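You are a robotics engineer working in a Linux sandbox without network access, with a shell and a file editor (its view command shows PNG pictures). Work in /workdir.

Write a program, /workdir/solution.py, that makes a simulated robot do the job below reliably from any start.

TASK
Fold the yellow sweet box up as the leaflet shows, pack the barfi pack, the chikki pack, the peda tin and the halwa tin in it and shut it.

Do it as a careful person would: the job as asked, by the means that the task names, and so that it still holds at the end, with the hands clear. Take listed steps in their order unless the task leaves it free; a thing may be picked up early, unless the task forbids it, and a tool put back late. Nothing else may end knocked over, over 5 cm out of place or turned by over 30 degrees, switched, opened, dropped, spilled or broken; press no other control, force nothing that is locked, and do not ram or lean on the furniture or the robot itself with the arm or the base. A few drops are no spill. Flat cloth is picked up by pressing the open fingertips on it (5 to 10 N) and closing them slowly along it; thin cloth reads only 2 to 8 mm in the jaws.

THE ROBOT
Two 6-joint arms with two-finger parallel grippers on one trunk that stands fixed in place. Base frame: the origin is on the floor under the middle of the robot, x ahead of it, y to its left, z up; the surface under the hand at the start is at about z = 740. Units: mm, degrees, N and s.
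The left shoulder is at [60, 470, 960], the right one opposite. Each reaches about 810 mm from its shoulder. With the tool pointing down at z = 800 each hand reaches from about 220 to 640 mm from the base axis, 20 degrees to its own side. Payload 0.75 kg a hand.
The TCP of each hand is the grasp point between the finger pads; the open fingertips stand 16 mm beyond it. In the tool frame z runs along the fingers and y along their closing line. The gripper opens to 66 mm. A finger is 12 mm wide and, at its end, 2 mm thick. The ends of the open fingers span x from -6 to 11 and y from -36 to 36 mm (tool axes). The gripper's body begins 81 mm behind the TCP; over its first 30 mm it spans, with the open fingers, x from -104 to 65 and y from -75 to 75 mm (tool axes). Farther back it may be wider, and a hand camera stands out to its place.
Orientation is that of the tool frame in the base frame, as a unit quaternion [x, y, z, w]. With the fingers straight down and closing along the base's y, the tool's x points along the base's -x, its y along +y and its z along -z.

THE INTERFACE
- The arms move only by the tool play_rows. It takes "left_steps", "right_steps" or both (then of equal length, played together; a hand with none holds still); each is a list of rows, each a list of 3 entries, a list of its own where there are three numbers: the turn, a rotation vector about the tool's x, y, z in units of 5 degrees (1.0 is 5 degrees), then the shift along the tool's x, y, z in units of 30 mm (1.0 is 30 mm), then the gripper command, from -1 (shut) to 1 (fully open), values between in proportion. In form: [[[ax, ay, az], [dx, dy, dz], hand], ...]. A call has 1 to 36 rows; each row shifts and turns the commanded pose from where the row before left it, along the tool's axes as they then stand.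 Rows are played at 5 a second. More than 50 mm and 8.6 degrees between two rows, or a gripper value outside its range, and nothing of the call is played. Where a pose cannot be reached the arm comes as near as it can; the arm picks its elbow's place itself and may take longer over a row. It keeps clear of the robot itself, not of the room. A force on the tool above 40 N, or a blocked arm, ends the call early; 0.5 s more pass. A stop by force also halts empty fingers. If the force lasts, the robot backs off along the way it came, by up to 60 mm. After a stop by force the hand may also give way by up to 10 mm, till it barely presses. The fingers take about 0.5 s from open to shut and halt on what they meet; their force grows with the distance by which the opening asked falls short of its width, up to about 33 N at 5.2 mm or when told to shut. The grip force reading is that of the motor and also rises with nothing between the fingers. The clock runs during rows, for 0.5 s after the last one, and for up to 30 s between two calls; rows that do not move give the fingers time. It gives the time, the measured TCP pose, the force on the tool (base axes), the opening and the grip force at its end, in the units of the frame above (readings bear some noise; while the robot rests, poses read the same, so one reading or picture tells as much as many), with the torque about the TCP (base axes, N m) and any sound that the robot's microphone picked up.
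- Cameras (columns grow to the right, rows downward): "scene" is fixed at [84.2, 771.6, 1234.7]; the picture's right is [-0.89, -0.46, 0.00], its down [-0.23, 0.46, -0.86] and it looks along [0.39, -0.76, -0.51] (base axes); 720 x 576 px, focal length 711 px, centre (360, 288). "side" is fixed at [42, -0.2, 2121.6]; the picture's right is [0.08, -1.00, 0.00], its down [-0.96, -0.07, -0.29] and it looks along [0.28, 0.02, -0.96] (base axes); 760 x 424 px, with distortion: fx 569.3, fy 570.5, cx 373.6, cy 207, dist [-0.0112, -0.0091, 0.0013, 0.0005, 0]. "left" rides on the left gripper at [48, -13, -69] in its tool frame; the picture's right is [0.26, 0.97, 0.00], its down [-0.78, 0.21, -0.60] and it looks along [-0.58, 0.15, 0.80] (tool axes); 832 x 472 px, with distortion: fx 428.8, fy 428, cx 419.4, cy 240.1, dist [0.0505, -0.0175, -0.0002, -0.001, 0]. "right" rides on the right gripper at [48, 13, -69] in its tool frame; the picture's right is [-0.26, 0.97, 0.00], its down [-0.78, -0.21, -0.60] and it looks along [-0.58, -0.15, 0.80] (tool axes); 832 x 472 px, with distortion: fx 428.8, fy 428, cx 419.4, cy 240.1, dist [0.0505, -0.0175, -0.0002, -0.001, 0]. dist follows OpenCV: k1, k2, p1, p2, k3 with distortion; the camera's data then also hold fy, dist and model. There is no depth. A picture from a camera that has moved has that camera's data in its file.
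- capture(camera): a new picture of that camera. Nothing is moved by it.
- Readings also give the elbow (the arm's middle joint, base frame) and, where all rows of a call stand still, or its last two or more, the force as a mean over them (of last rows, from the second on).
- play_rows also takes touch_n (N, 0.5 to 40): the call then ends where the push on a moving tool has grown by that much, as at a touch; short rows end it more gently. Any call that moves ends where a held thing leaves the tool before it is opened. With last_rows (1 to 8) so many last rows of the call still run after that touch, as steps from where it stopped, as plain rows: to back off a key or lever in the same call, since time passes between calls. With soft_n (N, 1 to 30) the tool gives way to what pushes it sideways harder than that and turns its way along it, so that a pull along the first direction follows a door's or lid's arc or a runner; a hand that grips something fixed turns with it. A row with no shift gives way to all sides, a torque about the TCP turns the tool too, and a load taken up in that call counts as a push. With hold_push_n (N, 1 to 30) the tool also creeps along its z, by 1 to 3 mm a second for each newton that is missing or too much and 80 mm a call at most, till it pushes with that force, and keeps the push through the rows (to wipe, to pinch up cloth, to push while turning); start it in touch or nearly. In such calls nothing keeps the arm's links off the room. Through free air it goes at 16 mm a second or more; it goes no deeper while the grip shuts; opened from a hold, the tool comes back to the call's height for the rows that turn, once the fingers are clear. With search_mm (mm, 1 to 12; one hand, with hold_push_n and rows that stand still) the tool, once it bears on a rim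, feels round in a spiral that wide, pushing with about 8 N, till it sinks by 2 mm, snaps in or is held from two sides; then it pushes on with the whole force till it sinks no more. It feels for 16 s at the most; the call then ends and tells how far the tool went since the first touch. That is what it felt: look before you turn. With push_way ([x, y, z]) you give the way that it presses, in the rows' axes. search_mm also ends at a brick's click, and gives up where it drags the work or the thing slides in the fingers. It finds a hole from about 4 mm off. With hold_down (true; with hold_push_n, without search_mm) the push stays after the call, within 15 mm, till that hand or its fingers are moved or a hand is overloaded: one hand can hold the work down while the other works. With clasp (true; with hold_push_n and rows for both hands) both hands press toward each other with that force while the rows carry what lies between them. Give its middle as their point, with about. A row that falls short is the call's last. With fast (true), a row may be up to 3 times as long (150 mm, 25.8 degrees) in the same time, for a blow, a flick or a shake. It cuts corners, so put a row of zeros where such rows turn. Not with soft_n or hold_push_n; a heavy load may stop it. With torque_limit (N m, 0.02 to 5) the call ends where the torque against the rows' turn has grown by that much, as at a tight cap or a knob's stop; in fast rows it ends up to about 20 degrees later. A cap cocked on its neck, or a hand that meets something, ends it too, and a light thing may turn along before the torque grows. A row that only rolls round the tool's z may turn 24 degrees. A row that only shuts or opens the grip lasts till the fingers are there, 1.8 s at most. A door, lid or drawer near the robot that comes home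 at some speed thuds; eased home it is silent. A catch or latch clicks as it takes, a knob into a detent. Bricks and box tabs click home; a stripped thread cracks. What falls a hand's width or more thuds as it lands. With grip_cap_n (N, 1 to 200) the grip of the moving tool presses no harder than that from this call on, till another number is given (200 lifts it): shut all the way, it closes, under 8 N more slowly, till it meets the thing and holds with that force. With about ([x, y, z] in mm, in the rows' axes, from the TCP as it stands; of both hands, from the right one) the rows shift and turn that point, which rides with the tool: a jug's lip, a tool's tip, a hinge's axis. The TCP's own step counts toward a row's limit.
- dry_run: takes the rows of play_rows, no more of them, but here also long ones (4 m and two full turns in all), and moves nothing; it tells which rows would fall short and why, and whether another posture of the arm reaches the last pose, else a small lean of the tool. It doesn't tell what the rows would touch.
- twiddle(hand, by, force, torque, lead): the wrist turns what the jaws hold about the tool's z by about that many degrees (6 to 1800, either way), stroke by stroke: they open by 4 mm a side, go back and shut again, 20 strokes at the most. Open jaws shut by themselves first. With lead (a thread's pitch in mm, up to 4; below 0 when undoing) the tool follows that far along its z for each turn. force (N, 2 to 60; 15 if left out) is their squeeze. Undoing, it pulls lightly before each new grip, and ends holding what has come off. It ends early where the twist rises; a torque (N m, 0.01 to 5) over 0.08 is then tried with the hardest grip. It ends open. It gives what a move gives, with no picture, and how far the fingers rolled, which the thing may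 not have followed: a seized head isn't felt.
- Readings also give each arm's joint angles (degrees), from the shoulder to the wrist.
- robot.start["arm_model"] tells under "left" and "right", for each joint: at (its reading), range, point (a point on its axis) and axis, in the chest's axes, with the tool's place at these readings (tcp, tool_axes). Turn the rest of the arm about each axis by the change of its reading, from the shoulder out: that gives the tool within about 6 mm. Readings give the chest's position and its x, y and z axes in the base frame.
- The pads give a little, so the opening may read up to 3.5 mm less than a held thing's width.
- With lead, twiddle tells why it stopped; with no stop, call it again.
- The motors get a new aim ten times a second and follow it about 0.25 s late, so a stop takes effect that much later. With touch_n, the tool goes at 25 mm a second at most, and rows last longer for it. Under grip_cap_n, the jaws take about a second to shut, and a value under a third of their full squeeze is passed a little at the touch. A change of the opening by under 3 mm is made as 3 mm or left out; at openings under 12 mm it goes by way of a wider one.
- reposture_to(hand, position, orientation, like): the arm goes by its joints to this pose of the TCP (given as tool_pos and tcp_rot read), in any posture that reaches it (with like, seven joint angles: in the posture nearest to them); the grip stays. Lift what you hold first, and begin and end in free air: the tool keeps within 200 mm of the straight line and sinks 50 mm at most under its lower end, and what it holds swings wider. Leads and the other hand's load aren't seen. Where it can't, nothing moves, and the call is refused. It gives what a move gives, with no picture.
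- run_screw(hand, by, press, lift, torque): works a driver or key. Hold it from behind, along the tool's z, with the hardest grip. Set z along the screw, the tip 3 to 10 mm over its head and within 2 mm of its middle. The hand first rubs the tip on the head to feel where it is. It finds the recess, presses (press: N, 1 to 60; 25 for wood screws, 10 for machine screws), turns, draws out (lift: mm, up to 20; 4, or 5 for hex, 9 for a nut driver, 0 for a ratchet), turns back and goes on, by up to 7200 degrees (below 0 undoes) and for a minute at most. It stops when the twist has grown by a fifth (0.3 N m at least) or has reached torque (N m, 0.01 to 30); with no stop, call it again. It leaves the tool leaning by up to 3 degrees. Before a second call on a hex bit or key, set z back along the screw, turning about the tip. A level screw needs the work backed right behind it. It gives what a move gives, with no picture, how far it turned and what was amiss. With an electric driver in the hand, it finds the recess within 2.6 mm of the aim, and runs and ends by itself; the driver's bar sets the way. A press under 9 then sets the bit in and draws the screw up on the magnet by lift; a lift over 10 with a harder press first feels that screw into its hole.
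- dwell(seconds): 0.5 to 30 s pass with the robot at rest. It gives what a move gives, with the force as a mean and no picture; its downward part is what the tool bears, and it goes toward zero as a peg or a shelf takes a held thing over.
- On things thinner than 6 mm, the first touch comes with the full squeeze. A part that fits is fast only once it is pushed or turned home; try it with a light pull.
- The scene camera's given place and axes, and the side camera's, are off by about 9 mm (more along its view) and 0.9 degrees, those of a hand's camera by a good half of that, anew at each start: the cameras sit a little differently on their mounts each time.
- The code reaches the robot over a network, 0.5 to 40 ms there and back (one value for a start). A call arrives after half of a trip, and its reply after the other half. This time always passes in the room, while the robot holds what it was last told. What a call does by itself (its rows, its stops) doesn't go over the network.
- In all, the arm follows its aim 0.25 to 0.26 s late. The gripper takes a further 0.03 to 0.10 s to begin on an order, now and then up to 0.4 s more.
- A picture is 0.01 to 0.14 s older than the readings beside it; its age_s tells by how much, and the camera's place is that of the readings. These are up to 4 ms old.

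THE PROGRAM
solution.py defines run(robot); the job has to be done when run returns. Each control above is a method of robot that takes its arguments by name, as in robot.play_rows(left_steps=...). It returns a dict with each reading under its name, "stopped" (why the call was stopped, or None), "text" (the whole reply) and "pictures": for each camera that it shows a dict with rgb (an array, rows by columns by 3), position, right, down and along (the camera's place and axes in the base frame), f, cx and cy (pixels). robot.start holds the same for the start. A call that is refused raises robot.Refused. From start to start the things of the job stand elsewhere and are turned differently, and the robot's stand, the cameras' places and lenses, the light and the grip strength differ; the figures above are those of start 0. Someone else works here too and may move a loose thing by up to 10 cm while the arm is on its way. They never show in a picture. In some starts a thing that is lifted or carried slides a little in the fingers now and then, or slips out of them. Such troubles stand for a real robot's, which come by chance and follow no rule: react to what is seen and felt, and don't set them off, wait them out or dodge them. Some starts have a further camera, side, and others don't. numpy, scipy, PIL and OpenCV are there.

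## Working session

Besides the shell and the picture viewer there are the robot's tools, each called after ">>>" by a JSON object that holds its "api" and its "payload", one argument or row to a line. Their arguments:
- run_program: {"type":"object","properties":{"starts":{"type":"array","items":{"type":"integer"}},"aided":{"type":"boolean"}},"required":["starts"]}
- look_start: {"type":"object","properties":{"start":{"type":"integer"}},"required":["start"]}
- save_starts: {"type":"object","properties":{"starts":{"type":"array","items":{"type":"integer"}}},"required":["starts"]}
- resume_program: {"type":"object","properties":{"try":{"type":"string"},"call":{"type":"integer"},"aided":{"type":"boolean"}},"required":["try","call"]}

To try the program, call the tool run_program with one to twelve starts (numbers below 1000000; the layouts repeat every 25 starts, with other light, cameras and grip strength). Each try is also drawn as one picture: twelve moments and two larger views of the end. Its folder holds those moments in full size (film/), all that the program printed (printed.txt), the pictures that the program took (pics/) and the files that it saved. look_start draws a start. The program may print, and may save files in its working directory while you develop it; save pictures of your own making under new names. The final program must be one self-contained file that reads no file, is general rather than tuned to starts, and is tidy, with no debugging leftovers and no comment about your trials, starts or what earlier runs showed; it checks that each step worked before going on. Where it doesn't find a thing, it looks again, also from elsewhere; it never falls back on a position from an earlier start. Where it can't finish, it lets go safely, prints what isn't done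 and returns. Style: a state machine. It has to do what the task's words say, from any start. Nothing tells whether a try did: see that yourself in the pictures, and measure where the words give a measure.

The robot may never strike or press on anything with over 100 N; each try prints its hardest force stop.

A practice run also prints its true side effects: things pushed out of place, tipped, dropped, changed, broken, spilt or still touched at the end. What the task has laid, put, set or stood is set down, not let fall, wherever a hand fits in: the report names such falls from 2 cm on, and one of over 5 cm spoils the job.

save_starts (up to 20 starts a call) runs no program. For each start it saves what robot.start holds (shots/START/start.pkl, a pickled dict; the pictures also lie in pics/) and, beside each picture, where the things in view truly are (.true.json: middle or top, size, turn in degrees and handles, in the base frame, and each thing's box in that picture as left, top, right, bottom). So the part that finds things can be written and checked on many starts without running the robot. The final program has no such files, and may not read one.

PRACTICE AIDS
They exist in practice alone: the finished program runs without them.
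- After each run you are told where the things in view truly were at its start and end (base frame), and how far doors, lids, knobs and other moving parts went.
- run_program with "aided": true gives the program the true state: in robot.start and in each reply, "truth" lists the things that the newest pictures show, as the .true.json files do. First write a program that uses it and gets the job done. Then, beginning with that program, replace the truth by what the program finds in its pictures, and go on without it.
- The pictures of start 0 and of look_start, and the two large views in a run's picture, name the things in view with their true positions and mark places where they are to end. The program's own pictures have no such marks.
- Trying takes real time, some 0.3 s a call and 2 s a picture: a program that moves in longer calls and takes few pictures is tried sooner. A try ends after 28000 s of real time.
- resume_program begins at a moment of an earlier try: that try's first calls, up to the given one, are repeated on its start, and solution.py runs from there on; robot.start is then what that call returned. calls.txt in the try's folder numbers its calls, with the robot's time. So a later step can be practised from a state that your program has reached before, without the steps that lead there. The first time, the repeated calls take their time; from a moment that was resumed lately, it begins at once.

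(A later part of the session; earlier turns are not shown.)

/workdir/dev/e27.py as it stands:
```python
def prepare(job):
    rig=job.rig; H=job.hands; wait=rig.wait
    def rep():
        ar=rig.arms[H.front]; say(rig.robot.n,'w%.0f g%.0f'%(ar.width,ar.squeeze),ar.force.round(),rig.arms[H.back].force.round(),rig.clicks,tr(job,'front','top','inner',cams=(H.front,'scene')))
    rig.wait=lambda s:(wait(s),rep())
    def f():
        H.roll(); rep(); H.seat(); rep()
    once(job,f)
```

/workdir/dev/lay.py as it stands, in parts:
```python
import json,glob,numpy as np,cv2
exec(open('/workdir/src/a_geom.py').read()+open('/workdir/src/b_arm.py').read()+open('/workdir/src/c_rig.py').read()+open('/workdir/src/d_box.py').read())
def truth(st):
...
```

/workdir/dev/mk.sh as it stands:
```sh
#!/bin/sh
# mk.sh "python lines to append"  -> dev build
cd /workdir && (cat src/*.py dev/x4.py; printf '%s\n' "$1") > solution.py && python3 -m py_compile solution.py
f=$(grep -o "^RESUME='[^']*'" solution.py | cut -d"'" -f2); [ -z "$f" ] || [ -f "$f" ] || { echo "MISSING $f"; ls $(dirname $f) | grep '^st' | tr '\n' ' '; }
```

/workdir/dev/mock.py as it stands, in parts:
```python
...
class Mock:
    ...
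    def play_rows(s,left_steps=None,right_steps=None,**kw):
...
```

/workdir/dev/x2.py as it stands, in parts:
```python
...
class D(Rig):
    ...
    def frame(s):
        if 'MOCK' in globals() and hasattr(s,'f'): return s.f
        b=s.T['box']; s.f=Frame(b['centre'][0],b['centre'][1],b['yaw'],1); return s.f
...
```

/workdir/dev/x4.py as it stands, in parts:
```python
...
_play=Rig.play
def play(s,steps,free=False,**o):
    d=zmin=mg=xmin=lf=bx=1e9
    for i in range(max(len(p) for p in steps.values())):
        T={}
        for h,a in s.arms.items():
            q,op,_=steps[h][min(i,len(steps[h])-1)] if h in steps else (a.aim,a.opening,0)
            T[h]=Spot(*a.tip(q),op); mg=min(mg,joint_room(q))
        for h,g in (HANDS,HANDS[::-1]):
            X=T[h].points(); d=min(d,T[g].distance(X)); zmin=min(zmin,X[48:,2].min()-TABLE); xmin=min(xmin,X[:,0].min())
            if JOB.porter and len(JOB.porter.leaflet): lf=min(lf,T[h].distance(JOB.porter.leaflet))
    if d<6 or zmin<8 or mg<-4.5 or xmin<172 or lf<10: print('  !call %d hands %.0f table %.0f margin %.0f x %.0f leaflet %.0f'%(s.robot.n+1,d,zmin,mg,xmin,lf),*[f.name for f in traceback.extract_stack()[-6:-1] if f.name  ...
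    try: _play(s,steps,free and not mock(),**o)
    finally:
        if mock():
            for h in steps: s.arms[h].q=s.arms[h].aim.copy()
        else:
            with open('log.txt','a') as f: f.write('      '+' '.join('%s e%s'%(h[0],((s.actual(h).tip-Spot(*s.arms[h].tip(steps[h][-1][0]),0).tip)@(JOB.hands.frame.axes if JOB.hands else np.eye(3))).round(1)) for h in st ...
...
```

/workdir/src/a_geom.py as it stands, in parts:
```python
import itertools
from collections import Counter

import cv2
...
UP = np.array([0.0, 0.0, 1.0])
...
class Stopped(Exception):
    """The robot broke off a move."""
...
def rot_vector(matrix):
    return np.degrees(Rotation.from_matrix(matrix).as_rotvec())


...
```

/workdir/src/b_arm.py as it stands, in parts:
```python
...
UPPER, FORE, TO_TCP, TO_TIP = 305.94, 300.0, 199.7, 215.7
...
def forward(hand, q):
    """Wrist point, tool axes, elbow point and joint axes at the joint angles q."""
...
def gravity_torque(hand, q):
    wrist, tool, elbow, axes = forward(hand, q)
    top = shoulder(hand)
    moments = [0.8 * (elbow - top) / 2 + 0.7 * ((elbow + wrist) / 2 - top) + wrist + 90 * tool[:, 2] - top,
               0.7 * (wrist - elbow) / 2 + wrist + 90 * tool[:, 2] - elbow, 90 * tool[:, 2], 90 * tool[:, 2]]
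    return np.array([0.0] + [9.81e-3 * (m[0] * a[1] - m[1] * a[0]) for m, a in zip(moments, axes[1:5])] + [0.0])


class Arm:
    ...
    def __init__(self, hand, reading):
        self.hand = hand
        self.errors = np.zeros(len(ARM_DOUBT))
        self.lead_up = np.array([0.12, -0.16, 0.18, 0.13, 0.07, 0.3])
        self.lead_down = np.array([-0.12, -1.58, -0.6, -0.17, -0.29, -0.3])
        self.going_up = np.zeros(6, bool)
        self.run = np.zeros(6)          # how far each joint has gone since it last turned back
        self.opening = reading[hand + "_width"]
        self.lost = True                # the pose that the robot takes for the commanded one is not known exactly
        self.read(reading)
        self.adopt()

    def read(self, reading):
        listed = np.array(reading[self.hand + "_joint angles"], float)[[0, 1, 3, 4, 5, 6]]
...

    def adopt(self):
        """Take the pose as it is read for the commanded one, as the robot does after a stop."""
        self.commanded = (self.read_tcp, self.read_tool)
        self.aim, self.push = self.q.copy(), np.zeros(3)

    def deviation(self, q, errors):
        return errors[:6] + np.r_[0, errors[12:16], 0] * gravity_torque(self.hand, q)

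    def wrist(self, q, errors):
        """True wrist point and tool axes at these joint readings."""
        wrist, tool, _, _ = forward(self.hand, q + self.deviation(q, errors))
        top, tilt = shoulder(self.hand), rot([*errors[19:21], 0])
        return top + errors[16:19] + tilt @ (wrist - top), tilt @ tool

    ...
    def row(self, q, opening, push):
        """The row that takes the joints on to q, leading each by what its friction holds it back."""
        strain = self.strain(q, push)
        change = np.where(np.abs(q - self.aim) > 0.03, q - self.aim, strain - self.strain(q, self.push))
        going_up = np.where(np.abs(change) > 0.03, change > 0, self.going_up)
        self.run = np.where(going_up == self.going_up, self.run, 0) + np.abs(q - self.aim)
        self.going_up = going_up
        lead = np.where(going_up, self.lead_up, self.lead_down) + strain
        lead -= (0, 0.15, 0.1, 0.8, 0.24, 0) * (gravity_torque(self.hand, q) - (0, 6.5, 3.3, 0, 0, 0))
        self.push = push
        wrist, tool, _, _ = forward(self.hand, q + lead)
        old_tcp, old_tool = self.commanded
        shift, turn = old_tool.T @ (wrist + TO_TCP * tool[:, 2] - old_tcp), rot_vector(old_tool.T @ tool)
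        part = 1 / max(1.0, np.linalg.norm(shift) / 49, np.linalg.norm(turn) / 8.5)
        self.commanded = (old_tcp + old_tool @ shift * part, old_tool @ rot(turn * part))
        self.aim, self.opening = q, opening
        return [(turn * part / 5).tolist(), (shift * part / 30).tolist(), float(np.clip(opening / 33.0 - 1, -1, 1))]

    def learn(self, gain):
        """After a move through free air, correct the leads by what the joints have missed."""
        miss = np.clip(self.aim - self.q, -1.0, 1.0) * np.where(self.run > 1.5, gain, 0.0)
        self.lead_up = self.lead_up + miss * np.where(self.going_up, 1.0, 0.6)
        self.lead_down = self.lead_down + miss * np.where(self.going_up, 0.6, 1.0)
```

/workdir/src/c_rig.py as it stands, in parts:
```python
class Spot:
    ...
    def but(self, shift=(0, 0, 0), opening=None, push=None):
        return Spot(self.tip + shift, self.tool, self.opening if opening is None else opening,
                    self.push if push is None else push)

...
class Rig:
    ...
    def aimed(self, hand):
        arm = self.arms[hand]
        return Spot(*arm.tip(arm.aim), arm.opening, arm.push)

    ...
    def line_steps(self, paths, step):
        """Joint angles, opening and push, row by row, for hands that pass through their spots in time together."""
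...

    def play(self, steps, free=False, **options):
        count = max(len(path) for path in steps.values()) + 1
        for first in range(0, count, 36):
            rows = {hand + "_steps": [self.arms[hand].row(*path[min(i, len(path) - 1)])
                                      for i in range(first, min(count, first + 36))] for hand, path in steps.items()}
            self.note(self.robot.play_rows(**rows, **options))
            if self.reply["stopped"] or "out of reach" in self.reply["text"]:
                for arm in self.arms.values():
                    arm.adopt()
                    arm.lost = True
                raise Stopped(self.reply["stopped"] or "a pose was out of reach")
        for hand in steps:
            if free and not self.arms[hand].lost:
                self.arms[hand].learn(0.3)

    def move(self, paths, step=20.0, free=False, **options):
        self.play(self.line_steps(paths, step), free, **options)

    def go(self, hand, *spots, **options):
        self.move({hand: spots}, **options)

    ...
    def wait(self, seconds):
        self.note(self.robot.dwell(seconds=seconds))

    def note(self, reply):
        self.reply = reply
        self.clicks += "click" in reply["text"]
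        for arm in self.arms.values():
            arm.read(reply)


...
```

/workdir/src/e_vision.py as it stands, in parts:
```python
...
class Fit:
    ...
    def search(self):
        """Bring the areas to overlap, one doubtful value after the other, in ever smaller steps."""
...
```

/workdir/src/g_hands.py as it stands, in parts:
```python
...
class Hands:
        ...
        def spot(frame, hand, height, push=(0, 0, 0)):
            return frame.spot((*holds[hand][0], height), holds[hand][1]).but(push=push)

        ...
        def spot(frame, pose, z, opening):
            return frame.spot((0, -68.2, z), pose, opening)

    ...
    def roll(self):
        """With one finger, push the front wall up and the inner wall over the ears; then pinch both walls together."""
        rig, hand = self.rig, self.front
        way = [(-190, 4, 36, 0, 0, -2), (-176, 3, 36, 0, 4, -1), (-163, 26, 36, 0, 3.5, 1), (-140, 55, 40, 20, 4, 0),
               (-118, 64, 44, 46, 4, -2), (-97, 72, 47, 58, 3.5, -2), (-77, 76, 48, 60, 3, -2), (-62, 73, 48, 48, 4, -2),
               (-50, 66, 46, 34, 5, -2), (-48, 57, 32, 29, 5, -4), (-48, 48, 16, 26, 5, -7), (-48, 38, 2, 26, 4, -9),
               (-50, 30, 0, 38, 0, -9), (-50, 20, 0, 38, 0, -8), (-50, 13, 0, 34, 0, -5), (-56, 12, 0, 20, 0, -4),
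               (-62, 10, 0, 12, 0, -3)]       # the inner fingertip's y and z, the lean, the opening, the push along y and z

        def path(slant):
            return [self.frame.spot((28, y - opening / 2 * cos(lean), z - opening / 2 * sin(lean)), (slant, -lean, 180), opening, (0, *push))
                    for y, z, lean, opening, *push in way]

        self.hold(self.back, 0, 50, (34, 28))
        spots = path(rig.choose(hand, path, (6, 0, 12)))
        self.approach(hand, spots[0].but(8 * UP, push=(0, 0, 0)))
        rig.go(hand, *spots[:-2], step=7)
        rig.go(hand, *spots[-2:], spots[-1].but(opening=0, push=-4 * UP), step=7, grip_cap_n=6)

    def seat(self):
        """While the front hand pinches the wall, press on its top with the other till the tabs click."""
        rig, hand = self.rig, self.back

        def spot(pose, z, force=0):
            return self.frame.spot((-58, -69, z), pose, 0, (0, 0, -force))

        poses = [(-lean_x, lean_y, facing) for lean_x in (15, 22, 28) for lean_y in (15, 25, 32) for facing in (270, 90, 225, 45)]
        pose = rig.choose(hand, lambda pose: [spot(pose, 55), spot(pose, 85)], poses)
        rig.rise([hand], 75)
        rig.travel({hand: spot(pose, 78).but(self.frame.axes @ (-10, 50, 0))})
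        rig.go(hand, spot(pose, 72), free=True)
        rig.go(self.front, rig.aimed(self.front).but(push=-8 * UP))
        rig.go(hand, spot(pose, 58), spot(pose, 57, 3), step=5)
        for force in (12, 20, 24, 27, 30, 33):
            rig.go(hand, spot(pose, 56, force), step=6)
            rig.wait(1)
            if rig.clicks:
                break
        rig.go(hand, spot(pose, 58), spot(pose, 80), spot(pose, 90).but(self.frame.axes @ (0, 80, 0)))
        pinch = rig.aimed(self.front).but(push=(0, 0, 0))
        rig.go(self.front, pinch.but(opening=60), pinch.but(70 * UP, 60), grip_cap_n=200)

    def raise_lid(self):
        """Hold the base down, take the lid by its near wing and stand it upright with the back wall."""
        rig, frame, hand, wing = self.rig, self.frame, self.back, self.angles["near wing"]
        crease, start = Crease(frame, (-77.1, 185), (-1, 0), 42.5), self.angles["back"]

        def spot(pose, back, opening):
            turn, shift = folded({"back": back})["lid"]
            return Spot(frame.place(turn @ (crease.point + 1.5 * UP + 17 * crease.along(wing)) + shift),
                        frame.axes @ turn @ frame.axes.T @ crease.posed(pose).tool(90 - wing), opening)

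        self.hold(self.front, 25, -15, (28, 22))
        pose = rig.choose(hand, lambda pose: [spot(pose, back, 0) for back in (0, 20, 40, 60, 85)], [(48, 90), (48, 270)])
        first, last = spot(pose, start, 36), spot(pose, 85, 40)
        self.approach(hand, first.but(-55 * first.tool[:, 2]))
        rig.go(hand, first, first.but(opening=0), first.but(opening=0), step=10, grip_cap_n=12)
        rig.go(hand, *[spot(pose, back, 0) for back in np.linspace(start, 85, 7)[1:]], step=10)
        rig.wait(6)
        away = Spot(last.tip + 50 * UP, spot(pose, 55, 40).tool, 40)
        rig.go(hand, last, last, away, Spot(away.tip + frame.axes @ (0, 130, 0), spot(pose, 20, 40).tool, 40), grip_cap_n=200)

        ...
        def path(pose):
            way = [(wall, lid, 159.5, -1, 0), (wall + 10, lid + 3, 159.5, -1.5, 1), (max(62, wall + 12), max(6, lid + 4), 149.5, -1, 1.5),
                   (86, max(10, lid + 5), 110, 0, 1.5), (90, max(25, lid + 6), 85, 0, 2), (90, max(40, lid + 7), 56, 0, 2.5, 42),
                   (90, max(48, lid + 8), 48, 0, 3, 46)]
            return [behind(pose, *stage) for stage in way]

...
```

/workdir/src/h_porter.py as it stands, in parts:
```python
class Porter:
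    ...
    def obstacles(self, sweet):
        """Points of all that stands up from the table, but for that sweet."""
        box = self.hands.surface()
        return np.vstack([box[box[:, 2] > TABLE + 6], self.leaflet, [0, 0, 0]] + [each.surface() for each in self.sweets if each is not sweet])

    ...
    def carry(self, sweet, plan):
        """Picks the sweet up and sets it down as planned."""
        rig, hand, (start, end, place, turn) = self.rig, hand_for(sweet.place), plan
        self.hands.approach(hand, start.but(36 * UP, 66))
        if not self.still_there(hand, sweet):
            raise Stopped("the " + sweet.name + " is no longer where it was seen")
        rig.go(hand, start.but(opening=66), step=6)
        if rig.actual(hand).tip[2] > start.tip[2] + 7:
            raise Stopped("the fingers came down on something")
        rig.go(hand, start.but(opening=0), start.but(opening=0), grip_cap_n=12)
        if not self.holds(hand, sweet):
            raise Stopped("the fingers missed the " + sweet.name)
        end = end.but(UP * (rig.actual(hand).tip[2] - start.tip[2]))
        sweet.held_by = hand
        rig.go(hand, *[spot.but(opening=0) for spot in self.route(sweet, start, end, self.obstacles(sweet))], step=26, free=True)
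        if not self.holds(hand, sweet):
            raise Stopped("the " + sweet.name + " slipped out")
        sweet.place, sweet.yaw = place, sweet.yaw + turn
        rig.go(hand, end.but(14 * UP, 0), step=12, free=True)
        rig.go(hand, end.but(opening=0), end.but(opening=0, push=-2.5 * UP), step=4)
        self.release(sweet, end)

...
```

```bash
cd /workdir; python3 - <<'E'
p='src/g_hands.py'; s=open(p).read()
s=s.replace('''(-48, 38, 2, 26, 4, -9),
               (-50, 30, 0, 38, 0, -9), (-50, 20, 0, 38, 0, -8), (-50, 13, 0, 34, 0, -5), (-56, 12, 0, 20, 0, -4),
               (-62, 10, 0, 12, 0, -3)]''','''(-48, 38, 2, 26, 4, -7),
               (-50, 30, 0, 34, 0, -5), (-50, 22, 0, 34, 0, -3), (-56, 19, 0, 22, 0, -1), (-62, 18, 0, 12, 0, 0)]''')
s=s.replace("spots[-1].but(opening=0, push=-4 * UP), step=7, grip_cap_n=6)","spots[-1].but(opening=0), step=7, grip_cap_n=9)")
open(p,'w').write(s)
E
sh dev/mk.sh "RESUME='/workdir/runs/078_start0/st290.pkl'
$(cat dev/e27.py)"
```

```text
(no output)
```

>>> {"api": "resume_program", "payload": {
  "try": "078_start0",
  "call": 290,
  "aided": true
}}

```text
start 0: the program ran to its end; ended at 768 s after 32 calls; force stops 2, the hardest at 46 N; side effects: none; picture: runs/079_start0/film.png
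truly, at the start (base frame, mm): yellow sweet box middle [383.0, 48.0, 741.0], turned 24.0 degrees; barfi pack middle [463.0, -405.0, 751.0], turned -125.0 degrees; yellow sweet box inside top [382.0, 50.0, 743.0], turned 24.0 degrees; chikki pack middle [467.0, -297.0, 750.0], turned -106.0 degrees; peda tin middle [728.0, 275.0, 751.0], turned 142.0 degrees; halwa tin middle [440.0, 388.0, 751.0], turned -7.0 degrees; yellow sweet box back wall middle [343.0, 137.0, 741.0], turned to -0.0 degrees (shut 90.0, open 0.0); yellow sweet box lid middle [306.0, 221.0, 741.0], turned to -0.0 degrees (shut 90.0, open 0.0); yellow sweet box left back ear middle [246.0, 93.0, 741.0], turned to 0.0 degrees (shut 90.0, open 0.0); yellow sweet box left lid wing middle [217.0, 184.0, 741.0], turned to 0.0 degrees (shut 90.0, open 0.0); yellow sweet box left front ear middle [325.0, -85.0, 741.0], turned to -0.0 degrees (shut 90.0, open 0.0); yellow sweet box right back ear middle [441.0, 180.0, 741.0], turned to 0.0 degrees (shut 90.0, open 0.0); yellow sweet box right lid wing middle [392.0, 263.0, 741.0], turned to 0.0 degrees (shut 90.0, open 0.0); yellow sweet box left side middle [285.0, 4.0, 741.0], turned to -0.0 degrees (shut 90.0, open 0.0); yellow sweet box lid flap middle [270.0, 301.0, 741.0], turned to 0.0 degrees (shut 90.0, open 0.0); yellow sweet box right side middle [481.0, 92.0, 741.0], turned to -0.0 degrees (shut 90.0, open 0.0)
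truly, at the end (base frame, mm): yellow sweet box middle [395.0, -40.0, 742.0], turned -1.0 degrees; barfi pack middle [463.0, -405.0, 751.0], turned -125.0 degrees; yellow sweet box inside top [395.0, -38.0, 743.0], turned -1.0 degrees; chikki pack middle [467.0, -297.0, 750.0], turned -106.0 degrees; peda tin middle [728.0, 275.0, 751.0], turned 142.0 degrees; halwa tin middle [440.0, 388.0, 751.0], turned -7.0 degrees; yellow sweet box wall top middle [393.0, -108.0, 793.0], turned to 85.0 degrees (shut 90.0, open 0.0); yellow sweet box inner wall middle [393.0, -104.0, 768.0], turned to 94.1 degrees (shut 90.0, open 0.0); yellow sweet box left side middle [314.0, -38.0, 767.0], turned to 91.5 degrees (shut 90.0, open 0.0); yellow sweet box front wall middle [393.0, -111.0, 767.0], turned to 89.5 degrees (shut 90.0, open 0.0); yellow sweet box right front ear middle [445.0, -109.0, 767.0], turned to 89.6 degrees (shut 90.0, open 0.0); yellow sweet box left back ear middle [344.0, 31.0, 766.0], turned to 86.6 degrees (shut 90.0, open 0.0); yellow sweet box left front ear middle [342.0, -107.0, 766.0], turned to 89.6 degrees (shut 90.0, open 0.0); yellow sweet box right side middle [476.0, -41.0, 767.0], turned to 90.2 degrees (shut 90.0, open 0.0); yellow sweet box back wall middle [397.0, 58.0, 742.0], turned to -0.0 degrees (shut 90.0, open 0.0); yellow sweet box right back ear middle [449.0, 28.0, 767.0], turned to 89.3 degrees (shut 90.0, open 0.0)
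truly, parts that move: yellow sweet box back wall turns from 90 (shut) to 0 (open) degrees: -0 at the start, -1 to 0.3 on the way, -0 at the end; yellow sweet box lid turns from 90 (shut) to 0 (open) degrees: -0 at the start, -0.4 to 0.1 on the way, -0.1 at the end; yellow sweet box left back ear turns from 90 (shut) to 0 (open) degrees: 0 at the start, -67.3 to 166.7 on the way, 86.6 at the end; yellow sweet box left lid wing turns from 90 (shut) to 0 (open) degrees: 0 at the start, 0 to 0.4 on the way, 0.3 at the end; yellow sweet box left front ear turns from 90 (shut) to 0 (open) degrees: -0 at the start, -67.3 to 170.8 on the way, 89.6 at the end; yellow sweet box right back ear turns from 90 (shut) to 0 (open) degrees: 0 at the start, -34.3 to 172 on the way, 89.3 at the end; yellow sweet box right lid wing turns from 90 (shut) to 0 (open) degrees: 0 at the start, 0 to 0.7 on the way, 0.6 at the end; yellow sweet box left side turns from 90 (shut) to 0 (open) degrees: -0 at the start, -0 to 157.5 on the way, 91.5 at the end
298 w22 g7 [4. 7. 0.] [ 3. -3. 24.] 0 fr=90 to=20 in=135
306 w9 g7 [ 1. -1.  4.] [ 0.  0. 18.] 0 fr=90 to=57 in=121
309 w9 g5 [ 1. -0.  3.] [ 3. -4. 26.] 0 fr=90 to=66 in=114
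312 w9 g6 [0. 0. 4.] [-3.  9. 28.] 0 fr=90 to=69 in=111
315 w9 g5 [-0.  0.  4.] [ 3. -2. 33.] 0 fr=90 to=71 in=109
318 w9 g6 [0. 1. 2.] [-2.  8. 32.] 1 fr=90 to=86 in=94
321 w60 g0 [ 1.  1. -5.] [  5. -11.  -2.] 1 fr=90 to=85 in=94
DONE 322 t=768 {'bring the box to its place of work': 4, 'move the arms freely': 6, 'prise up the fa
```

```bash
cd /workdir; grep -A1 -E " (play|dwel) .*(seat|roll)" runs/079_start0/log.txt | grep -v '^--' | grep -v capt | tr -d '\n' | sed 's/\([0-9][0-9][0-9] [pd]\)/\n\1/g' | cut -c1-150; echo; for r in 073_start1 066_start4; do grep -E "dwel.*seat" runs/$r/log.txt | cut -c1-120; grep click runs/$r/trace.txt runs/$r/printed.txt | head -2| cut -c1-120; done
```

```text
292 play roll.hold.approach l F[-5  5  3] w0 g26 r F[ 3 -1 -2] w66 g0      l e[ 0.5 -0.   0.8]
293 play f.roll.hold l F[ 4 -6 20] w0 g25 r F[ 3  0 -2] w66 g0      l e[2.  0.5 1.8]
294 play roll.approach.travel l F[ 4 -2 22] w0 g25 r F[-6 -1  3] w0 g26      r e[ 0.2 -0.5 -1.1]
295 play f.roll.approach l F[ 3 -3 22] w0 g25 r F[-4 -2  4] w0 g26      r e[ 0.9  0.4 -0. ]
296 play exp.f.roll l F[ 4 -3 23] w0 g26 r F[-4 -6  6] w25 g2
297 play exp.f.roll l F[ 4 -3 22] w0 g25 r F[0 1 6] w34 g1      r e[-2.8  3.9  1.2]
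298 play exp.f.roll l F[ 3 -3 24] w0 g25 r F[4 7 0] w22 g7      r e[-3.   8.7  5.1]
300 play f.seat.rise l F[-1  0 -5] w0 g25 r F[4 4 0] w22 g6      l e[-0.9 -0.6 -2.6]
301 play f.seat.travel l F[-2  6  3] w0 g25 r F[ 4  4 -1] w21 g7      l e[1.1 1.  0.2]
302 play exp.f.seat l F[-5 14  0] w0 g25 r F[3 3 0] w21 g7      l e[-0.5 -0.1  2.1]
303 play exp.f.seat l F[-5 13  1] w0 g25 r F[ 2  3 11] w19 g5      r e[ 0.7  0.8 -0.1]
304 play exp.f.seat l F[ 3 -6  9] w0 g25 r F[-4 -4  8] w16 g6      l e[ 0.4 -0.7  0.6]
305 play exp.f.seat l F[ 1  0 18] w0 g25 r F[-1 -2  6] w12 g7      l e[-0.2 -0.5  0.4]
306 dwel seat.<lambda>.wait l F[ 0  0 18] w0 g25 r F[ 1 -1  4] w9 g7
308 play exp.f.seat l F[ 3 -5 26] w0 g25 r F[1 1 4] w9 g5      l e[ 0.1  2.  -0.4]
309 dwel seat.<lambda>.wait l F[ 3 -4 26] w0 g25 r F[1 0 3] w9 g5
311 play exp.f.seat l F[-3  8 27] w0 g25 r F[0 0 4] w9 g6      l e[-0.3  2.1 -1.2]
312 dwel seat.<lambda>.wait l F[-3  9 28] w0 g26 r F[0 0 4] w9 g6
314 play exp.f.seat l F[ 3 -4 32] w0 g25 r F[1 0 3] w9 g5      l e[-0.2  2.  -0.7]
315 dwel seat.<lambda>.wait l F[ 3 -2 33] w0 g25 r F[0 0 4] w9 g5
317 play exp.f.seat l F[-2  8 32] w0 g25 r F[1 1 2] w9 g6      l e[ 0.2  3.9 -2.6]
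318 dwel seat.<lambda>.wait l F[-2  8 32] w0 g25 r F[0 1 2] w9 g6
320 play exp.f.seat l F[  6 -11  -3] w0 g25 r F[0 0 4] w9 g6      l e[ 1.2  0.4 -3.1]
321 play exp.f.seat l F[  5 -11  -2] w0 g25 r F[ 1  1 -5] w60 g0      r e[ 0.8 -0.6 -1.7]

387 dwel roll_front.seat.wait l F[-2  0  7] w8 g20 r F[ 4  4 16] w0 g26
389 dwel roll_front.seat.wait l F[ 0 -2  5] w8 g19 r F[ 6 10 24] w0 g26
391 dwel roll_front.seat.wait l F[ 2 -4  4] w8 g20 r F[ 3  5 28] w0 g26
393 dwel roll_front.seat.wait l F[ 1 -4  4] w8 g20 r F[ 1  0 29] w0 g26
395 dwel roll_front.seat.wait l F[ 2 -4  4] w8 g20 r F[ 3  4 34] w0 g26
runs/073_start1/trace.txt:395 wait >> heard: click, click
300 dwel roll_front.seat.wait l F[ 0  1 18] w0 g20 r F[ 4  4 10] w9 g12
302 dwel roll_front.seat.wait l F[-1  5 24] w0 g19 r F[ 3  4 10] w9 g13
runs/066_start4/printed.txt:301 seat >> heard: click, clickgrep: runs/066_start4/trace.txt: No such file or directory
```

```bash
cd /workdir; python3 - <<'E'
p='src/g_hands.py'; s=open(p).read()
old=s[s.index("        rig.go(self.front, rig.aimed(self.front).but(push=-8 * UP))"):s.index("    def raise_lid")]
new='''        rig.go(hand, spot(pose, 58), spot(pose, 57, 3), step=5)
        pinch = rig.aimed(self.front)
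        for force, help in ((12, 4), (19, 10), (23, 15), (26, 18), (29, 20), (32, 21)):
            rig.move({hand: [spot(pose, 56, force)], self.front: [pinch.but(push=-help * UP)]}, 6)
            rig.wait(1)
            if rig.clicks:
                break
        rig.move({hand: [spot(pose, 58), spot(pose, 80), spot(pose, 90).but(self.frame.axes @ (0, 80, 0))], self.front: [pinch]})
        rig.go(self.front, pinch.but(opening=60), pinch.but(70 * UP, 60), grip_cap_n=200)

'''.replace('help','drag')
s=s.replace(old,new)
open(p,'w').write(s)
E
sh dev/mk.sh "RESUME='/workdir/runs/078_start0/st290.pkl'
$(cat dev/e27.py)"
```

```text
(no output)
```

>>> {"api": "resume_program", "payload": {
  "try": "078_start0",
  "call": 290,
  "aided": true
}}

```text
start 0: the program ran to its end; ended at 752 s after 17 calls; force stops 0; side effects: sweet box front is still touched; sweet box roll is still touched; sweet box inner is still touched; picture: runs/080_start0/film.png
truly, at the start (base frame, mm): yellow sweet box middle [383.0, 48.0, 741.0], turned 24.0 degrees; barfi pack middle [463.0, -405.0, 751.0], turned -125.0 degrees; yellow sweet box inside top [382.0, 50.0, 743.0], turned 24.0 degrees; chikki pack middle [467.0, -297.0, 750.0], turned -106.0 degrees; peda tin middle [728.0, 275.0, 751.0], turned 142.0 degrees; halwa tin middle [440.0, 388.0, 751.0], turned -7.0 degrees; yellow sweet box back wall middle [343.0, 137.0, 741.0], turned to -0.0 degrees (shut 90.0, open 0.0); yellow sweet box lid middle [306.0, 221.0, 741.0], turned to -0.0 degrees (shut 90.0, open 0.0); yellow sweet box left back ear middle [246.0, 93.0, 741.0], turned to 0.0 degrees (shut 90.0, open 0.0); yellow sweet box left lid wing middle [217.0, 184.0, 741.0], turned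 to 0.0 degrees (shut 90.0, open 0.0); yellow sweet box left front ear middle [325.0, -85.0, 741.0], turned to -0.0 degrees (shut 90.0, open 0.0); yellow sweet box right back ear middle [441.0, 180.0, 741.0], turned to 0.0 degrees (shut 90.0, open 0.0); yellow sweet box right lid wing middle [392.0, 263.0, 741.0], turned to 0.0 degrees (shut 90.0, open 0.0); yellow sweet box left side middle [285.0, 4.0, 741.0], turned to -0.0 degrees (shut 90.0, open 0.0); yellow sweet box lid flap middle [270.0, 301.0, 741.0], turned to 0.0 degrees (shut 90.0, open 0.0); yellow sweet box right side middle [481.0, 92.0, 741.0], turned to -0.0 degrees (shut 90.0, open 0.0)
truly, at the end (base frame, mm): yellow sweet box middle [396.0, -39.0, 742.0], turned -1.0 degrees; barfi pack middle [463.0, -405.0, 751.0], turned -125.0 degrees; yellow sweet box inside top [396.0, -37.0, 743.0], turned -1.0 degrees; chikki pack middle [467.0, -297.0, 750.0], turned -106.0 degrees; peda tin middle [728.0, 275.0, 751.0], turned 142.0 degrees; halwa tin middle [440.0, 388.0, 751.0], turned -7.0 degrees; yellow sweet box front wall middle [394.0, -110.0, 767.0], turned to 90.1 degrees (shut 90.0, open 0.0); yellow sweet box inner wall middle [395.0, -104.0, 770.0], turned to 112.8 degrees (shut 90.0, open 0.0); yellow sweet box right front ear middle [447.0, -108.0, 767.0], turned to 89.7 degrees (shut 90.0, open 0.0); yellow sweet box wall top middle [394.0, -107.0, 794.0], turned to 67.1 degrees (shut 90.0, open 0.0); yellow sweet box left front ear middle [343.0, -106.0, 766.0], turned to 89.7 degrees (shut 90.0, open 0.0); yellow sweet box left side middle [315.0, -37.0, 768.0], turned to 91.7 degrees (shut 90.0, open 0.0); yellow sweet box right side middle [477.0, -40.0, 768.0], turned to 89.8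 degrees (shut 90.0, open 0.0); yellow sweet box left back ear middle [345.0, 32.0, 767.0], turned to 86.6 degrees (shut 90.0, open 0.0); yellow sweet box right back ear middle [450.0, 29.0, 768.0], turned to 89.3 degrees (shut 90.0, open 0.0); yellow sweet box back wall middle [397.0, 59.0, 742.0], turned to -0.7 degrees (shut 90.0, open 0.0)
truly, parts that move: yellow sweet box back wall turns from 90 (shut) to 0 (open) degrees: -0 at the start, -1 to 0.3 on the way, -0.7 at the end; yellow sweet box lid turns from 90 (shut) to 0 (open) degrees: -0 at the start, -0 to -0 on the way, -0 at the end; yellow sweet box left back ear turns from 90 (shut) to 0 (open) degrees: 0 at the start, 0 to 86.6 on the way, 86.6 at the end; yellow sweet box left lid wing turns from 90 (shut) to 0 (open) degrees: 0 at the start, 0 to 0.3 on the way, 0.3 at the end; yellow sweet box left front ear turns from 90 (shut) to 0 (open) degrees: -0 at the start, -0 to 90 on the way, 89.7 at the end; yellow sweet box right back ear turns from 90 (shut) to 0 (open) degrees: 0 at the start, 0 to 89.4 on the way, 89.3 at the end; yellow sweet box right lid wing turns from 90 (shut) to 0 (open) degrees: 0 at the start, 0 to 0.6 on the way, 0.6 at the end; yellow sweet box left side turns from 90 (shut) to 0 (open) degrees: -0 at the start, -0 to 91.8 on the way, 91.7 at the end
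298 w22 g7 [ 8. 10. -0.] [ 5. -4. 22.] 0 fr=90 to=20 in=135
305 w16 g7 [0. 1. 8.] [ 2. -2. 18.] 0 fr=90 to=37 in=129
307 seat >> stopped in row 2 (right hand): the held thing left the tool; the commanded pose is now t
STOP stopped in row 2 (right hand): the held thing left the tool; the commanded pose 
DONE 307 t=752 {'bring the box to its place of work': 4, 'move the arms freely': 6, 'prise up the fa
```

```bash
cd /workdir; python3 - <<'E'
p='src/g_hands.py'; s=open(p).read()
old=s[s.index("        rig.go(hand, spot(pose, 58), spot(pose, 57, 3), step=5)"):s.index("    def raise_lid")]
new='''        pinch = rig.aimed(self.front)
        rig.go(self.front, pinch.but(push=-8 * UP))
        rig.go(hand, spot(pose, 58), spot(pose, 57, 3), step=5)
        for force in (12, 20, 24, 27, 30, 33):
            rig.go(hand, spot(pose, 56, force), step=6)
            rig.wait(1)
            if not rig.clicks and rig.arms[self.front].width < 11:
                rig.go(self.front, pinch.but(push=-(force - 6) * UP))
            if rig.clicks:
                break
        rig.go(self.front, pinch, pinch.but(opening=60), pinch.but(70 * UP, 60), grip_cap_n=200)
        rig.go(hand, spot(pose, 58), spot(pose, 80), spot(pose, 90).but(self.frame.axes @ (0, 80, 0)))

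'''
s=s.replace(old,new)
open(p,'w').write(s)
E
sh dev/mk.sh "RESUME='/workdir/runs/078_start0/st290.pkl'
$(cat dev/e27.py)"
```

```text
(no output)
```

>>> {"api": "resume_program", "payload": {
  "try": "078_start0",
  "call": 290,
  "aided": true
}}

```text
start 0: the program ran to its end; ended at 734 s after 6 calls; force stops 0; side effects: sweet box front is still touched; sweet box inner is still touched; picture: runs/081_start0/film.png
truly, at the start (base frame, mm): yellow sweet box middle [383.0, 48.0, 741.0], turned 24.0 degrees; barfi pack middle [463.0, -405.0, 751.0], turned -125.0 degrees; yellow sweet box inside top [382.0, 50.0, 743.0], turned 24.0 degrees; chikki pack middle [467.0, -297.0, 750.0], turned -106.0 degrees; peda tin middle [728.0, 275.0, 751.0], turned 142.0 degrees; halwa tin middle [440.0, 388.0, 751.0], turned -7.0 degrees; yellow sweet box back wall middle [343.0, 137.0, 741.0], turned to -0.0 degrees (shut 90.0, open 0.0); yellow sweet box lid middle [306.0, 221.0, 741.0], turned to -0.0 degrees (shut 90.0, open 0.0); yellow sweet box left back ear middle [246.0, 93.0, 741.0], turned to 0.0 degrees (shut 90.0, open 0.0); yellow sweet box left lid wing middle [217.0, 184.0, 741.0], turned to 0.0 degrees (shut 90.0, open 0.0); yellow sweet box left front ear middle [325.0, -85.0, 741.0], turned to -0.0 degrees (shut 90.0, open 0.0); yellow sweet box right back ear middle [441.0, 180.0, 741.0], turned to 0.0 degrees (shut 90.0, open 0.0); yellow sweet box right lid wing middle [392.0, 263.0, 741.0], turned to 0.0 degrees (shut 90.0, open 0.0); yellow sweet box left side middle [285.0, 4.0, 741.0], turned to -0.0 degrees (shut 90.0, open 0.0); yellow sweet box lid flap middle [270.0, 301.0, 741.0], turned to 0.0 degrees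 (shut 90.0, open 0.0); yellow sweet box right side middle [481.0, 92.0, 741.0], turned to -0.0 degrees (shut 90.0, open 0.0)
truly, at the end (base frame, mm): yellow sweet box middle [391.0, -33.0, 741.0], turned 0.0 degrees; barfi pack middle [463.0, -405.0, 751.0], turned -125.0 degrees; yellow sweet box inside top [391.0, -32.0, 743.0], turned 0.0 degrees; chikki pack middle [467.0, -297.0, 750.0], turned -106.0 degrees; peda tin middle [728.0, 275.0, 751.0], turned 142.0 degrees; halwa tin middle [440.0, 388.0, 751.0], turned -7.0 degrees; yellow sweet box wall top middle [391.0, -103.0, 796.0], turned to 18.4 degrees (shut 90.0, open 0.0); yellow sweet box inner wall middle [391.0, -81.0, 785.0], turned to 103.9 degrees (shut 90.0, open 0.0); yellow sweet box right front ear middle [444.0, -102.0, 768.0], turned to 90.1 degrees (shut 90.0, open 0.0); yellow sweet box back wall middle [392.0, 64.0, 742.0], turned to 0.3 degrees (shut 90.0, open 0.0); yellow sweet box front wall middle [391.0, -105.0, 767.0], turned to 90.5 degrees (shut 90.0, open 0.0); yellow sweet box left back ear middle [339.0, 37.0, 766.0], turned to 86.6 degrees (shut 90.0, open 0.0); yellow sweet box right back ear middle [446.0, 35.0, 768.0], turned to 89.4 degrees (shut 90.0, open 0.0); yellow sweet box left front ear middle [339.0, -101.0, 766.0], turned to 90.0 degrees (shut 90.0, open 0.0); yellow sweet box right side middle [474.0, -34.0, 767.0], turned to 87.2 degrees (shut 90.0, open 0.0); yellow sweet box left side middle [311.0, -33.0, 767.0], turned to 91.8 degrees (shut 90.0, open 0.0)
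truly, parts that move: yellow sweet box back wall turns from 90 (shut) to 0 (open) degrees: -0 at the start, -0 to 0.3 on the way, 0.3 at the end; yellow sweet box lid turns from 90 (shut) to 0 (open) degrees: -0 at the start, -0.1 to -0 on the way, -0.1 at the end; yellow sweet box left back ear turns from 90 (shut) to 0 (open) degrees: 0 at the start, 0 to 86.6 on the way, 86.6 at the end; yellow sweet box left lid wing turns from 90 (shut) to 0 (open) degrees: 0 at the start, 0 to 0.3 on the way, 0.3 at the end; yellow sweet box left front ear turns from 90 (shut) to 0 (open) degrees: -0 at the start, -0 to 90 on the way, 90 at the end; yellow sweet box right back ear turns from 90 (shut) to 0 (open) degrees: 0 at the start, 0 to 89.4 on the way, 89.4 at the end; yellow sweet box right lid wing turns from 90 (shut) to 0 (open) degrees: 0 at the start, 0 to 0.6 on the way, 0.6 at the end; yellow sweet box left side turns from 90 (shut) to 0 (open) degrees: -0 at the start, -0 to 91.8 on the way, 91.8 at the end
296 roll >> stopped in row 35 (right hand): the held thing left the tool; the commanded pose is now 
STOP stopped in row 35 (right hand): the held thing left the tool; the commanded pose
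DONE 296 t=734 {'bring the box to its place of work': 4, 'move the arms freely': 6, 'prise up the fa
```

```bash
cd /workdir; for r in 073_start0 073_start1 073_start7 073_start13 078_start0; do grep -A1 -E " play .*(let_go|recover.look.rise)" runs/$r/log.txt | grep -v '^--' | paste - - | sed 's/l F.*g[0-9]*\t//' | cut -c1-120; done | head -40; grep -n "stopped in" runs/081_start0/trace.txt | cut -c1-400; tail -3 runs/081_start0/log.txt
```

```text
84 play recover.let_go.let_go       l e[ 0.9 -0.6  4.3] r e[3.6 3.9 6.1]
85 play recover.look.rise       l e[0.9 0.1 5. ] r e[2.3 2.  4.2]
96 play recover.let_go.let_go       l e[ 1.4 -0.7  5.7] r e[3.6 2.4 5.5]
97 play recover.look.rise       l e[2.3 0.3 5.8] r e[3.1 2.2 5.1]
108 play recover.let_go.let_go       l e[ 1.7 -2.   6.6] r e[3.8 1.7 3.5]
109 play recover.look.rise       l e[ 2.8 -1.4  6.8] r e[2.9 1.1 4. ]
163 play recover.let_go.let_go       l e[ 4.8 -1.3  8.2] r e[-0.7  0.4  6.5]
164 play recover.look.rise       l e[ 3.2 -0.6  8.1] r e[-1.6  0.5  5.4]
267 play recover.let_go.let_go       l e[ 3.7 -1.2  9.6] r e[-0.4  1.4  7.5]
268 play recover.look.rise       l e[ 3.2 -0.1  8.9]
323 play recover.let_go.let_go       l e[ 3.2 -1.7  7.8] r e[2.  2.9 7.4]
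324 play recover.look.rise       l e[ 3.1 -1.2  9.6]
157 play recover.let_go.let_go       l e[2.3 3.8 8.4] r e[ 4.4 -0.1  9.1]
158 play recover.look.rise       l e[1.6 3.6 8.8] r e[3.4 1.8 9.8]
355 play recover.let_go.let_go       l e[-0.   2.9  4.1] r e[ 5.2 -0.8  8.4]
356 play recover.look.rise       r e[ 4.4 -0.   6. ]
112 play let_go.set_down.release       l e[ 4.4 -0.3  7.1]
113 play recover.let_go.let_go       l e[ 2.4 -0.1  7.8]
311 play recover.let_go.let_go       l e[ 2.  -3.6 10.3] r e[-0.2  1.4 10.6]
312 play recover.look.rise       l e[ 1.6 -3.5  9.5]
325 play recover.let_go.let_go       l e[ 2.3 -4.5  9.1] r e[ 0.6  2.2 10.2]
326 play recover.look.rise       l e[ 1.3 -3.4  9.5]
339 play recover.let_go.let_go       l e[ 2.5 -3.8  8.1] r e[ 2.2  0.9 10.8]
340 play recover.look.rise       l e[ 2.1 -2.4  8.7]
265 play recover.let_go.let_go       l e[ 2.8 -0.5  5.9] r e[ 2.  -0.2  6.1]
266 play recover.look.rise       r e[ 2.8 -0.9  6.4]
337 play recover.let_go.let_go       l e[1.9 2.3 7.2] r e[ 1.6 -3.2  8.6]
338 play recover.look.rise       l e[3.  3.3 7.3]
378 play recover.let_go.let_go       l e[4.2 3.  7.9] r e[ 2.6 -1.2 12.3]
379 play recover.look.rise       l e[3.7 3.  7.8]
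264 play recover.let_go.let_go       l e[ 4.5 -0.6  6.8] r e[2.5 1.1 3.4]
265 play recover.look.rise       l e[ 4.7 -0.2  8.1]
282 play recover.let_go.let_go       l e[4.  0.1 5.9] r e[2.8 0.3 2.3]
283 play recover.look.rise       l e[4.1 1.7 6.5]
3:296 roll >> stopped in row 35 (right hand): the held thing left the tool; the commanded pose is now the measured one
      r e[ 1.1  0.8 -0.1]
296 play exp.f.roll l F[-3  3  4] w0 g25 r F[4 2 2] w25 g2
      r e[ 2.1  8.1 21.9]
```

```bash
cd /workdir; python3 - <<'E'
p='src/b_arm.py'; s=open(p).read()
old=s[s.index("    def adopt(self):"):s.index("    def deviation")]
new='''    def adopt(self):
        """After a stop the robot holds the arm where it is: take the command that would do that for the present one."""
        self.commanded = self.command(self.q, (self.lead_up + self.lead_down) / 2)
        self.aim, self.push = self.q.copy(), np.zeros(3)
        self.lost = True                # the command is only known roughly, until the arm is sent to a pose outright

    def command(self, q, lead):
        """The TCP pose to ask for so that the joints, led by that much and sagging under the arm's weight, come to q."""
        sag = (0, 0.15, 0.1, 0.8, 0.24, 0) * (gravity_torque(self.hand, q) - (0, 6.5, 3.3, 0, 0, 0))
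        wrist, tool, _, _ = forward(self.hand, q + lead - sag)
        return wrist + TO_TCP * tool[:, 2], tool

'''
s=s.replace(old,new)
s=s.replace('''        self.lost = True                # the pose that the robot takes for the commanded one is not known exactly
        self.read(reading)
        self.adopt()
''','''        self.read(reading)
        self.adopt()
        self.commanded = (self.read_tcp, self.read_tool)
''')
old=s[s.index("        lead = np.where(going_up"):s.index("        part = 1 / max(1.0")]
new='''        (old_tcp, old_tool), (tcp, tool) = self.commanded, self.command(q, np.where(going_up, self.lead_up, self.lead_down) + strain)
        shift, turn = old_tool.T @ (tcp - old_tcp), rot_vector(old_tool.T @ tool)
'''
s=s.replace(old,new)
s=s.replace("self.aim, self.opening = q, opening","self.aim, self.opening, self.push = q, opening, push")
open(p,'w').write(s)

p='src/c_rig.py'; s=open(p).read()
old=s[s.index("    def play(self, steps"):s.index("    def move(self")]
new='''    def play(self, steps, free=False, loaded=False, **options):
        """Plays the steps. Card that slips from between the fingers stops the robot too: unless loaded, it goes on from there."""
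        count, done = max(len(path) for path in steps.values()) + 1, 0
        while done < count:
            rows = {hand + "_steps": [self.arms[hand].row(*path[min(i, len(path) - 1)])
                                      for i in range(done, min(count, done + 36))] for hand, path in steps.items()}
            self.note(self.robot.play_rows(**rows, **options))
            why = self.reply["stopped"] or ("out of reach" in self.reply["text"] and "a pose was out of reach")
            if not why:
                done += 36
                continue
            steps = {hand: steps.get(hand, [(arm.aim, arm.opening, arm.push)]) for hand, arm in self.arms.items()}
            for arm in self.arms.values():
                arm.adopt()
            slip = re.search(r"row (\\d+).*held thing left", why)
            if loaded or not slip:
                raise Stopped(why)
            done, count = done + int(slip[1]), max(count, done + int(slip[1]) + 1)
        for hand in steps:
            if free and not self.arms[hand].lost:
                self.arms[hand].learn(0.3)

'''
s=s.replace(old,new)
s=s.replace('''    def move(self, paths, step=20.0, free=False, **options):
        self.play(self.line_steps(paths, step), free, **options)''','''    def move(self, paths, step=20.0, **options):
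        self.play(self.line_steps(paths, step), **options)''')
open(p,'w').write(s)
p='src/a_geom.py'; s=open(p).read()
s=s.replace("import itertools\n","import itertools\nimport re\n"); open(p,'w').write(s)
p='src/h_porter.py'; s=open(p).read()
s=s.replace("self.obstacles(sweet))], step=26, free=True)","self.obstacles(sweet))], step=26, free=True, loaded=True)")
open(p,'w').write(s)
E
sed -n '/def row/,/def learn/p' src/b_arm.py
sh dev/mk.sh "RESUME='/workdir/runs/078_start0/st290.pkl'
$(cat dev/e27.py)"
```

```text
    def row(self, q, opening, push):
        """The row that takes the joints on to q, leading each by what its friction holds it back."""
        strain = self.strain(q, push)
        change = np.where(np.abs(q - self.aim) > 0.03, q - self.aim, strain - self.strain(q, self.push))
        going_up = np.where(np.abs(change) > 0.03, change > 0, self.going_up)
        self.run = np.where(going_up == self.going_up, self.run, 0) + np.abs(q - self.aim)
        self.going_up = going_up
        (old_tcp, old_tool), (tcp, tool) = self.commanded, self.command(q, np.where(going_up, self.lead_up, self.lead_down) + strain)
        shift, turn = old_tool.T @ (tcp - old_tcp), rot_vector(old_tool.T @ tool)
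        part = 1 / max(1.0, np.linalg.norm(shift) / 49, np.linalg.norm(turn) / 8.5)
        self.commanded = (old_tcp + old_tool @ shift * part, old_tool @ rot(turn * part))
        self.aim, self.opening, self.push = q, opening, push
        return [(turn * part / 5).tolist(), (shift * part / 30).tolist(), float(np.clip(opening / 33.0 - 1, -1, 1))]

    def learn(self, gain):
```

```bash
cd /workdir; python3 - <<'E'
p='src/c_rig.py'; s=open(p).read()
s=s.replace('''            steps = {hand: steps.get(hand, [(arm.aim, arm.opening, arm.push)]) for hand, arm in self.arms.items()}
''','''            holding = {hand: [(arm.aim, arm.opening, arm.push)] for hand, arm in self.arms.items() if hand not in steps and arm.push.any()}
''')
s=s.replace('''            done, count = done + int(slip[1]), max(count, done + int(slip[1]) + 1)
''','''            if holding:
                self.play(holding)
            done += int(slip[1])
''')
open(p,'w').write(s)
p='dev/x4.py'; s=open(p).read()
s=s.replace("def play(s,steps,free=False,**o):","def play(s,steps,free=False,**o):")
open(p,'w').write(s)
E
sh dev/mk.sh "RESUME='/workdir/runs/078_start0/st290.pkl'
$(cat dev/e27.py)"
```

```text
(no output)
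```

>>> {"api": "resume_program", "payload": {
  "try": "078_start0",
  "call": 290,
  "aided": true
}}

```text
start 0: the program ran to its end; ended at 769 s after 32 calls; force stops 0; side effects: none; picture: runs/082_start0/film.png
truly, at the start (base frame, mm): yellow sweet box middle [383.0, 48.0, 741.0], turned 24.0 degrees; barfi pack middle [463.0, -405.0, 751.0], turned -125.0 degrees; yellow sweet box inside top [382.0, 50.0, 743.0], turned 24.0 degrees; chikki pack middle [467.0, -297.0, 750.0], turned -106.0 degrees; peda tin middle [728.0, 275.0, 751.0], turned 142.0 degrees; halwa tin middle [440.0, 388.0, 751.0], turned -7.0 degrees; yellow sweet box back wall middle [343.0, 137.0, 741.0], turned to -0.0 degrees (shut 90.0, open 0.0); yellow sweet box lid middle [306.0, 221.0, 741.0], turned to -0.0 degrees (shut 90.0, open 0.0); yellow sweet box left back ear middle [246.0, 93.0, 741.0], turned to 0.0 degrees (shut 90.0, open 0.0); yellow sweet box left lid wing middle [217.0, 184.0, 741.0], turned to 0.0 degrees (shut 90.0, open 0.0); yellow sweet box left front ear middle [325.0, -85.0, 741.0], turned to -0.0 degrees (shut 90.0, open 0.0); yellow sweet box right back ear middle [441.0, 180.0, 741.0], turned to 0.0 degrees (shut 90.0, open 0.0); yellow sweet box right lid wing middle [392.0, 263.0, 741.0], turned to 0.0 degrees (shut 90.0, open 0.0); yellow sweet box left side middle [285.0, 4.0, 741.0], turned to -0.0 degrees (shut 90.0, open 0.0); yellow sweet box lid flap middle [270.0, 301.0, 741.0], turned to 0.0 degrees (shut 90.0, open 0.0); yellow sweet box right side middle [481.0, 92.0, 741.0], turned to -0.0 degrees (shut 90.0, open 0.0)
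truly, at the end (base frame, mm): yellow sweet box middle [394.0, -39.0, 742.0], turned -1.0 degrees; barfi pack middle [463.0, -405.0, 751.0], turned -125.0 degrees; yellow sweet box inside top [394.0, -37.0, 743.0], turned -1.0 degrees; chikki pack middle [467.0, -297.0, 750.0], turned -106.0 degrees; peda tin middle [728.0, 275.0, 751.0], turned 142.0 degrees; halwa tin middle [440.0, 388.0, 751.0], turned -7.0 degrees; yellow sweet box wall top middle [392.0, -107.0, 792.0], turned to 92.6 degrees (shut 90.0, open 0.0); yellow sweet box inner wall middle [392.0, -103.0, 767.0], turned to 86.5 degrees (shut 90.0, open 0.0); yellow sweet box front wall middle [392.0, -111.0, 767.0], turned to 89.5 degrees (shut 90.0, open 0.0); yellow sweet box left side middle [313.0, -37.0, 767.0], turned to 91.5 degrees (shut 90.0, open 0.0); yellow sweet box right front ear middle [445.0, -108.0, 767.0], turned to 89.6 degrees (shut 90.0, open 0.0); yellow sweet box left back ear middle [343.0, 32.0, 766.0], turned to 86.6 degrees (shut 90.0, open 0.0); yellow sweet box left front ear middle [341.0, -106.0, 766.0], turned to 89.6 degrees (shut 90.0, open 0.0); yellow sweet box right side middle [475.0, -40.0, 767.0], turned to 89.9 degrees (shut 90.0, open 0.0); yellow sweet box back wall middle [395.0, 59.0, 741.0], turned to -0.0 degrees (shut 90.0, open 0.0); yellow sweet box right back ear middle [448.0, 29.0, 767.0], turned to 89.3 degrees (shut 90.0, open 0.0)
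truly, parts that move: yellow sweet box back wall turns from 90 (shut) to 0 (open) degrees: -0 at the start, -1 to 0.3 on the way, -0 at the end; yellow sweet box lid turns from 90 (shut) to 0 (open) degrees: -0 at the start, -0 to -0 on the way, -0 at the end; yellow sweet box left back ear turns from 90 (shut) to 0 (open) degrees: 0 at the start, 0 to 86.6 on the way, 86.6 at the end; yellow sweet box left lid wing turns from 90 (shut) to 0 (open) degrees: 0 at the start, 0 to 0.3 on the way, 0.3 at the end; yellow sweet box left front ear turns from 90 (shut) to 0 (open) degrees: -0 at the start, -0 to 90.1 on the way, 89.6 at the end; yellow sweet box right back ear turns from 90 (shut) to 0 (open) degrees: 0 at the start, 0 to 89.4 on the way, 89.3 at the end; yellow sweet box right lid wing turns from 90 (shut) to 0 (open) degrees: 0 at the start, 0 to 0.6 on the way, 0.6 at the end; yellow sweet box left side turns from 90 (shut) to 0 (open) degrees: -0 at the start, -0 to 91.8 on the way, 91.5 at the end
298 w22 g8 [ 3.  6. -0.] [ 5. -4. 22.] 0 fr=90 to=20 in=134
306 w11 g8 [-1. -0.  7.] [ 1.  1. 18.] 0 fr=90 to=54 in=123
310 w8 g15 [ 7.  6. -0.] [ 2. -4. 28.] 0 fr=90 to=60 in=119
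314 w8 g15 [ 3.  2. 12.] [ 1.  1. 27.] 0 fr=90 to=70 in=110
318 w9 g15 [ 5.  5. 14.] [ 1.  2. 28.] 1 fr=90 to=89 in=92
321 w60 g0 [ 2.  2. -4.] [  5. -12.  -3.] 1 fr=90 to=93 in=86
DONE 322 t=768 {'bring the box to its place of work': 4, 'move the arms freely': 6, 'prise up the fa
```

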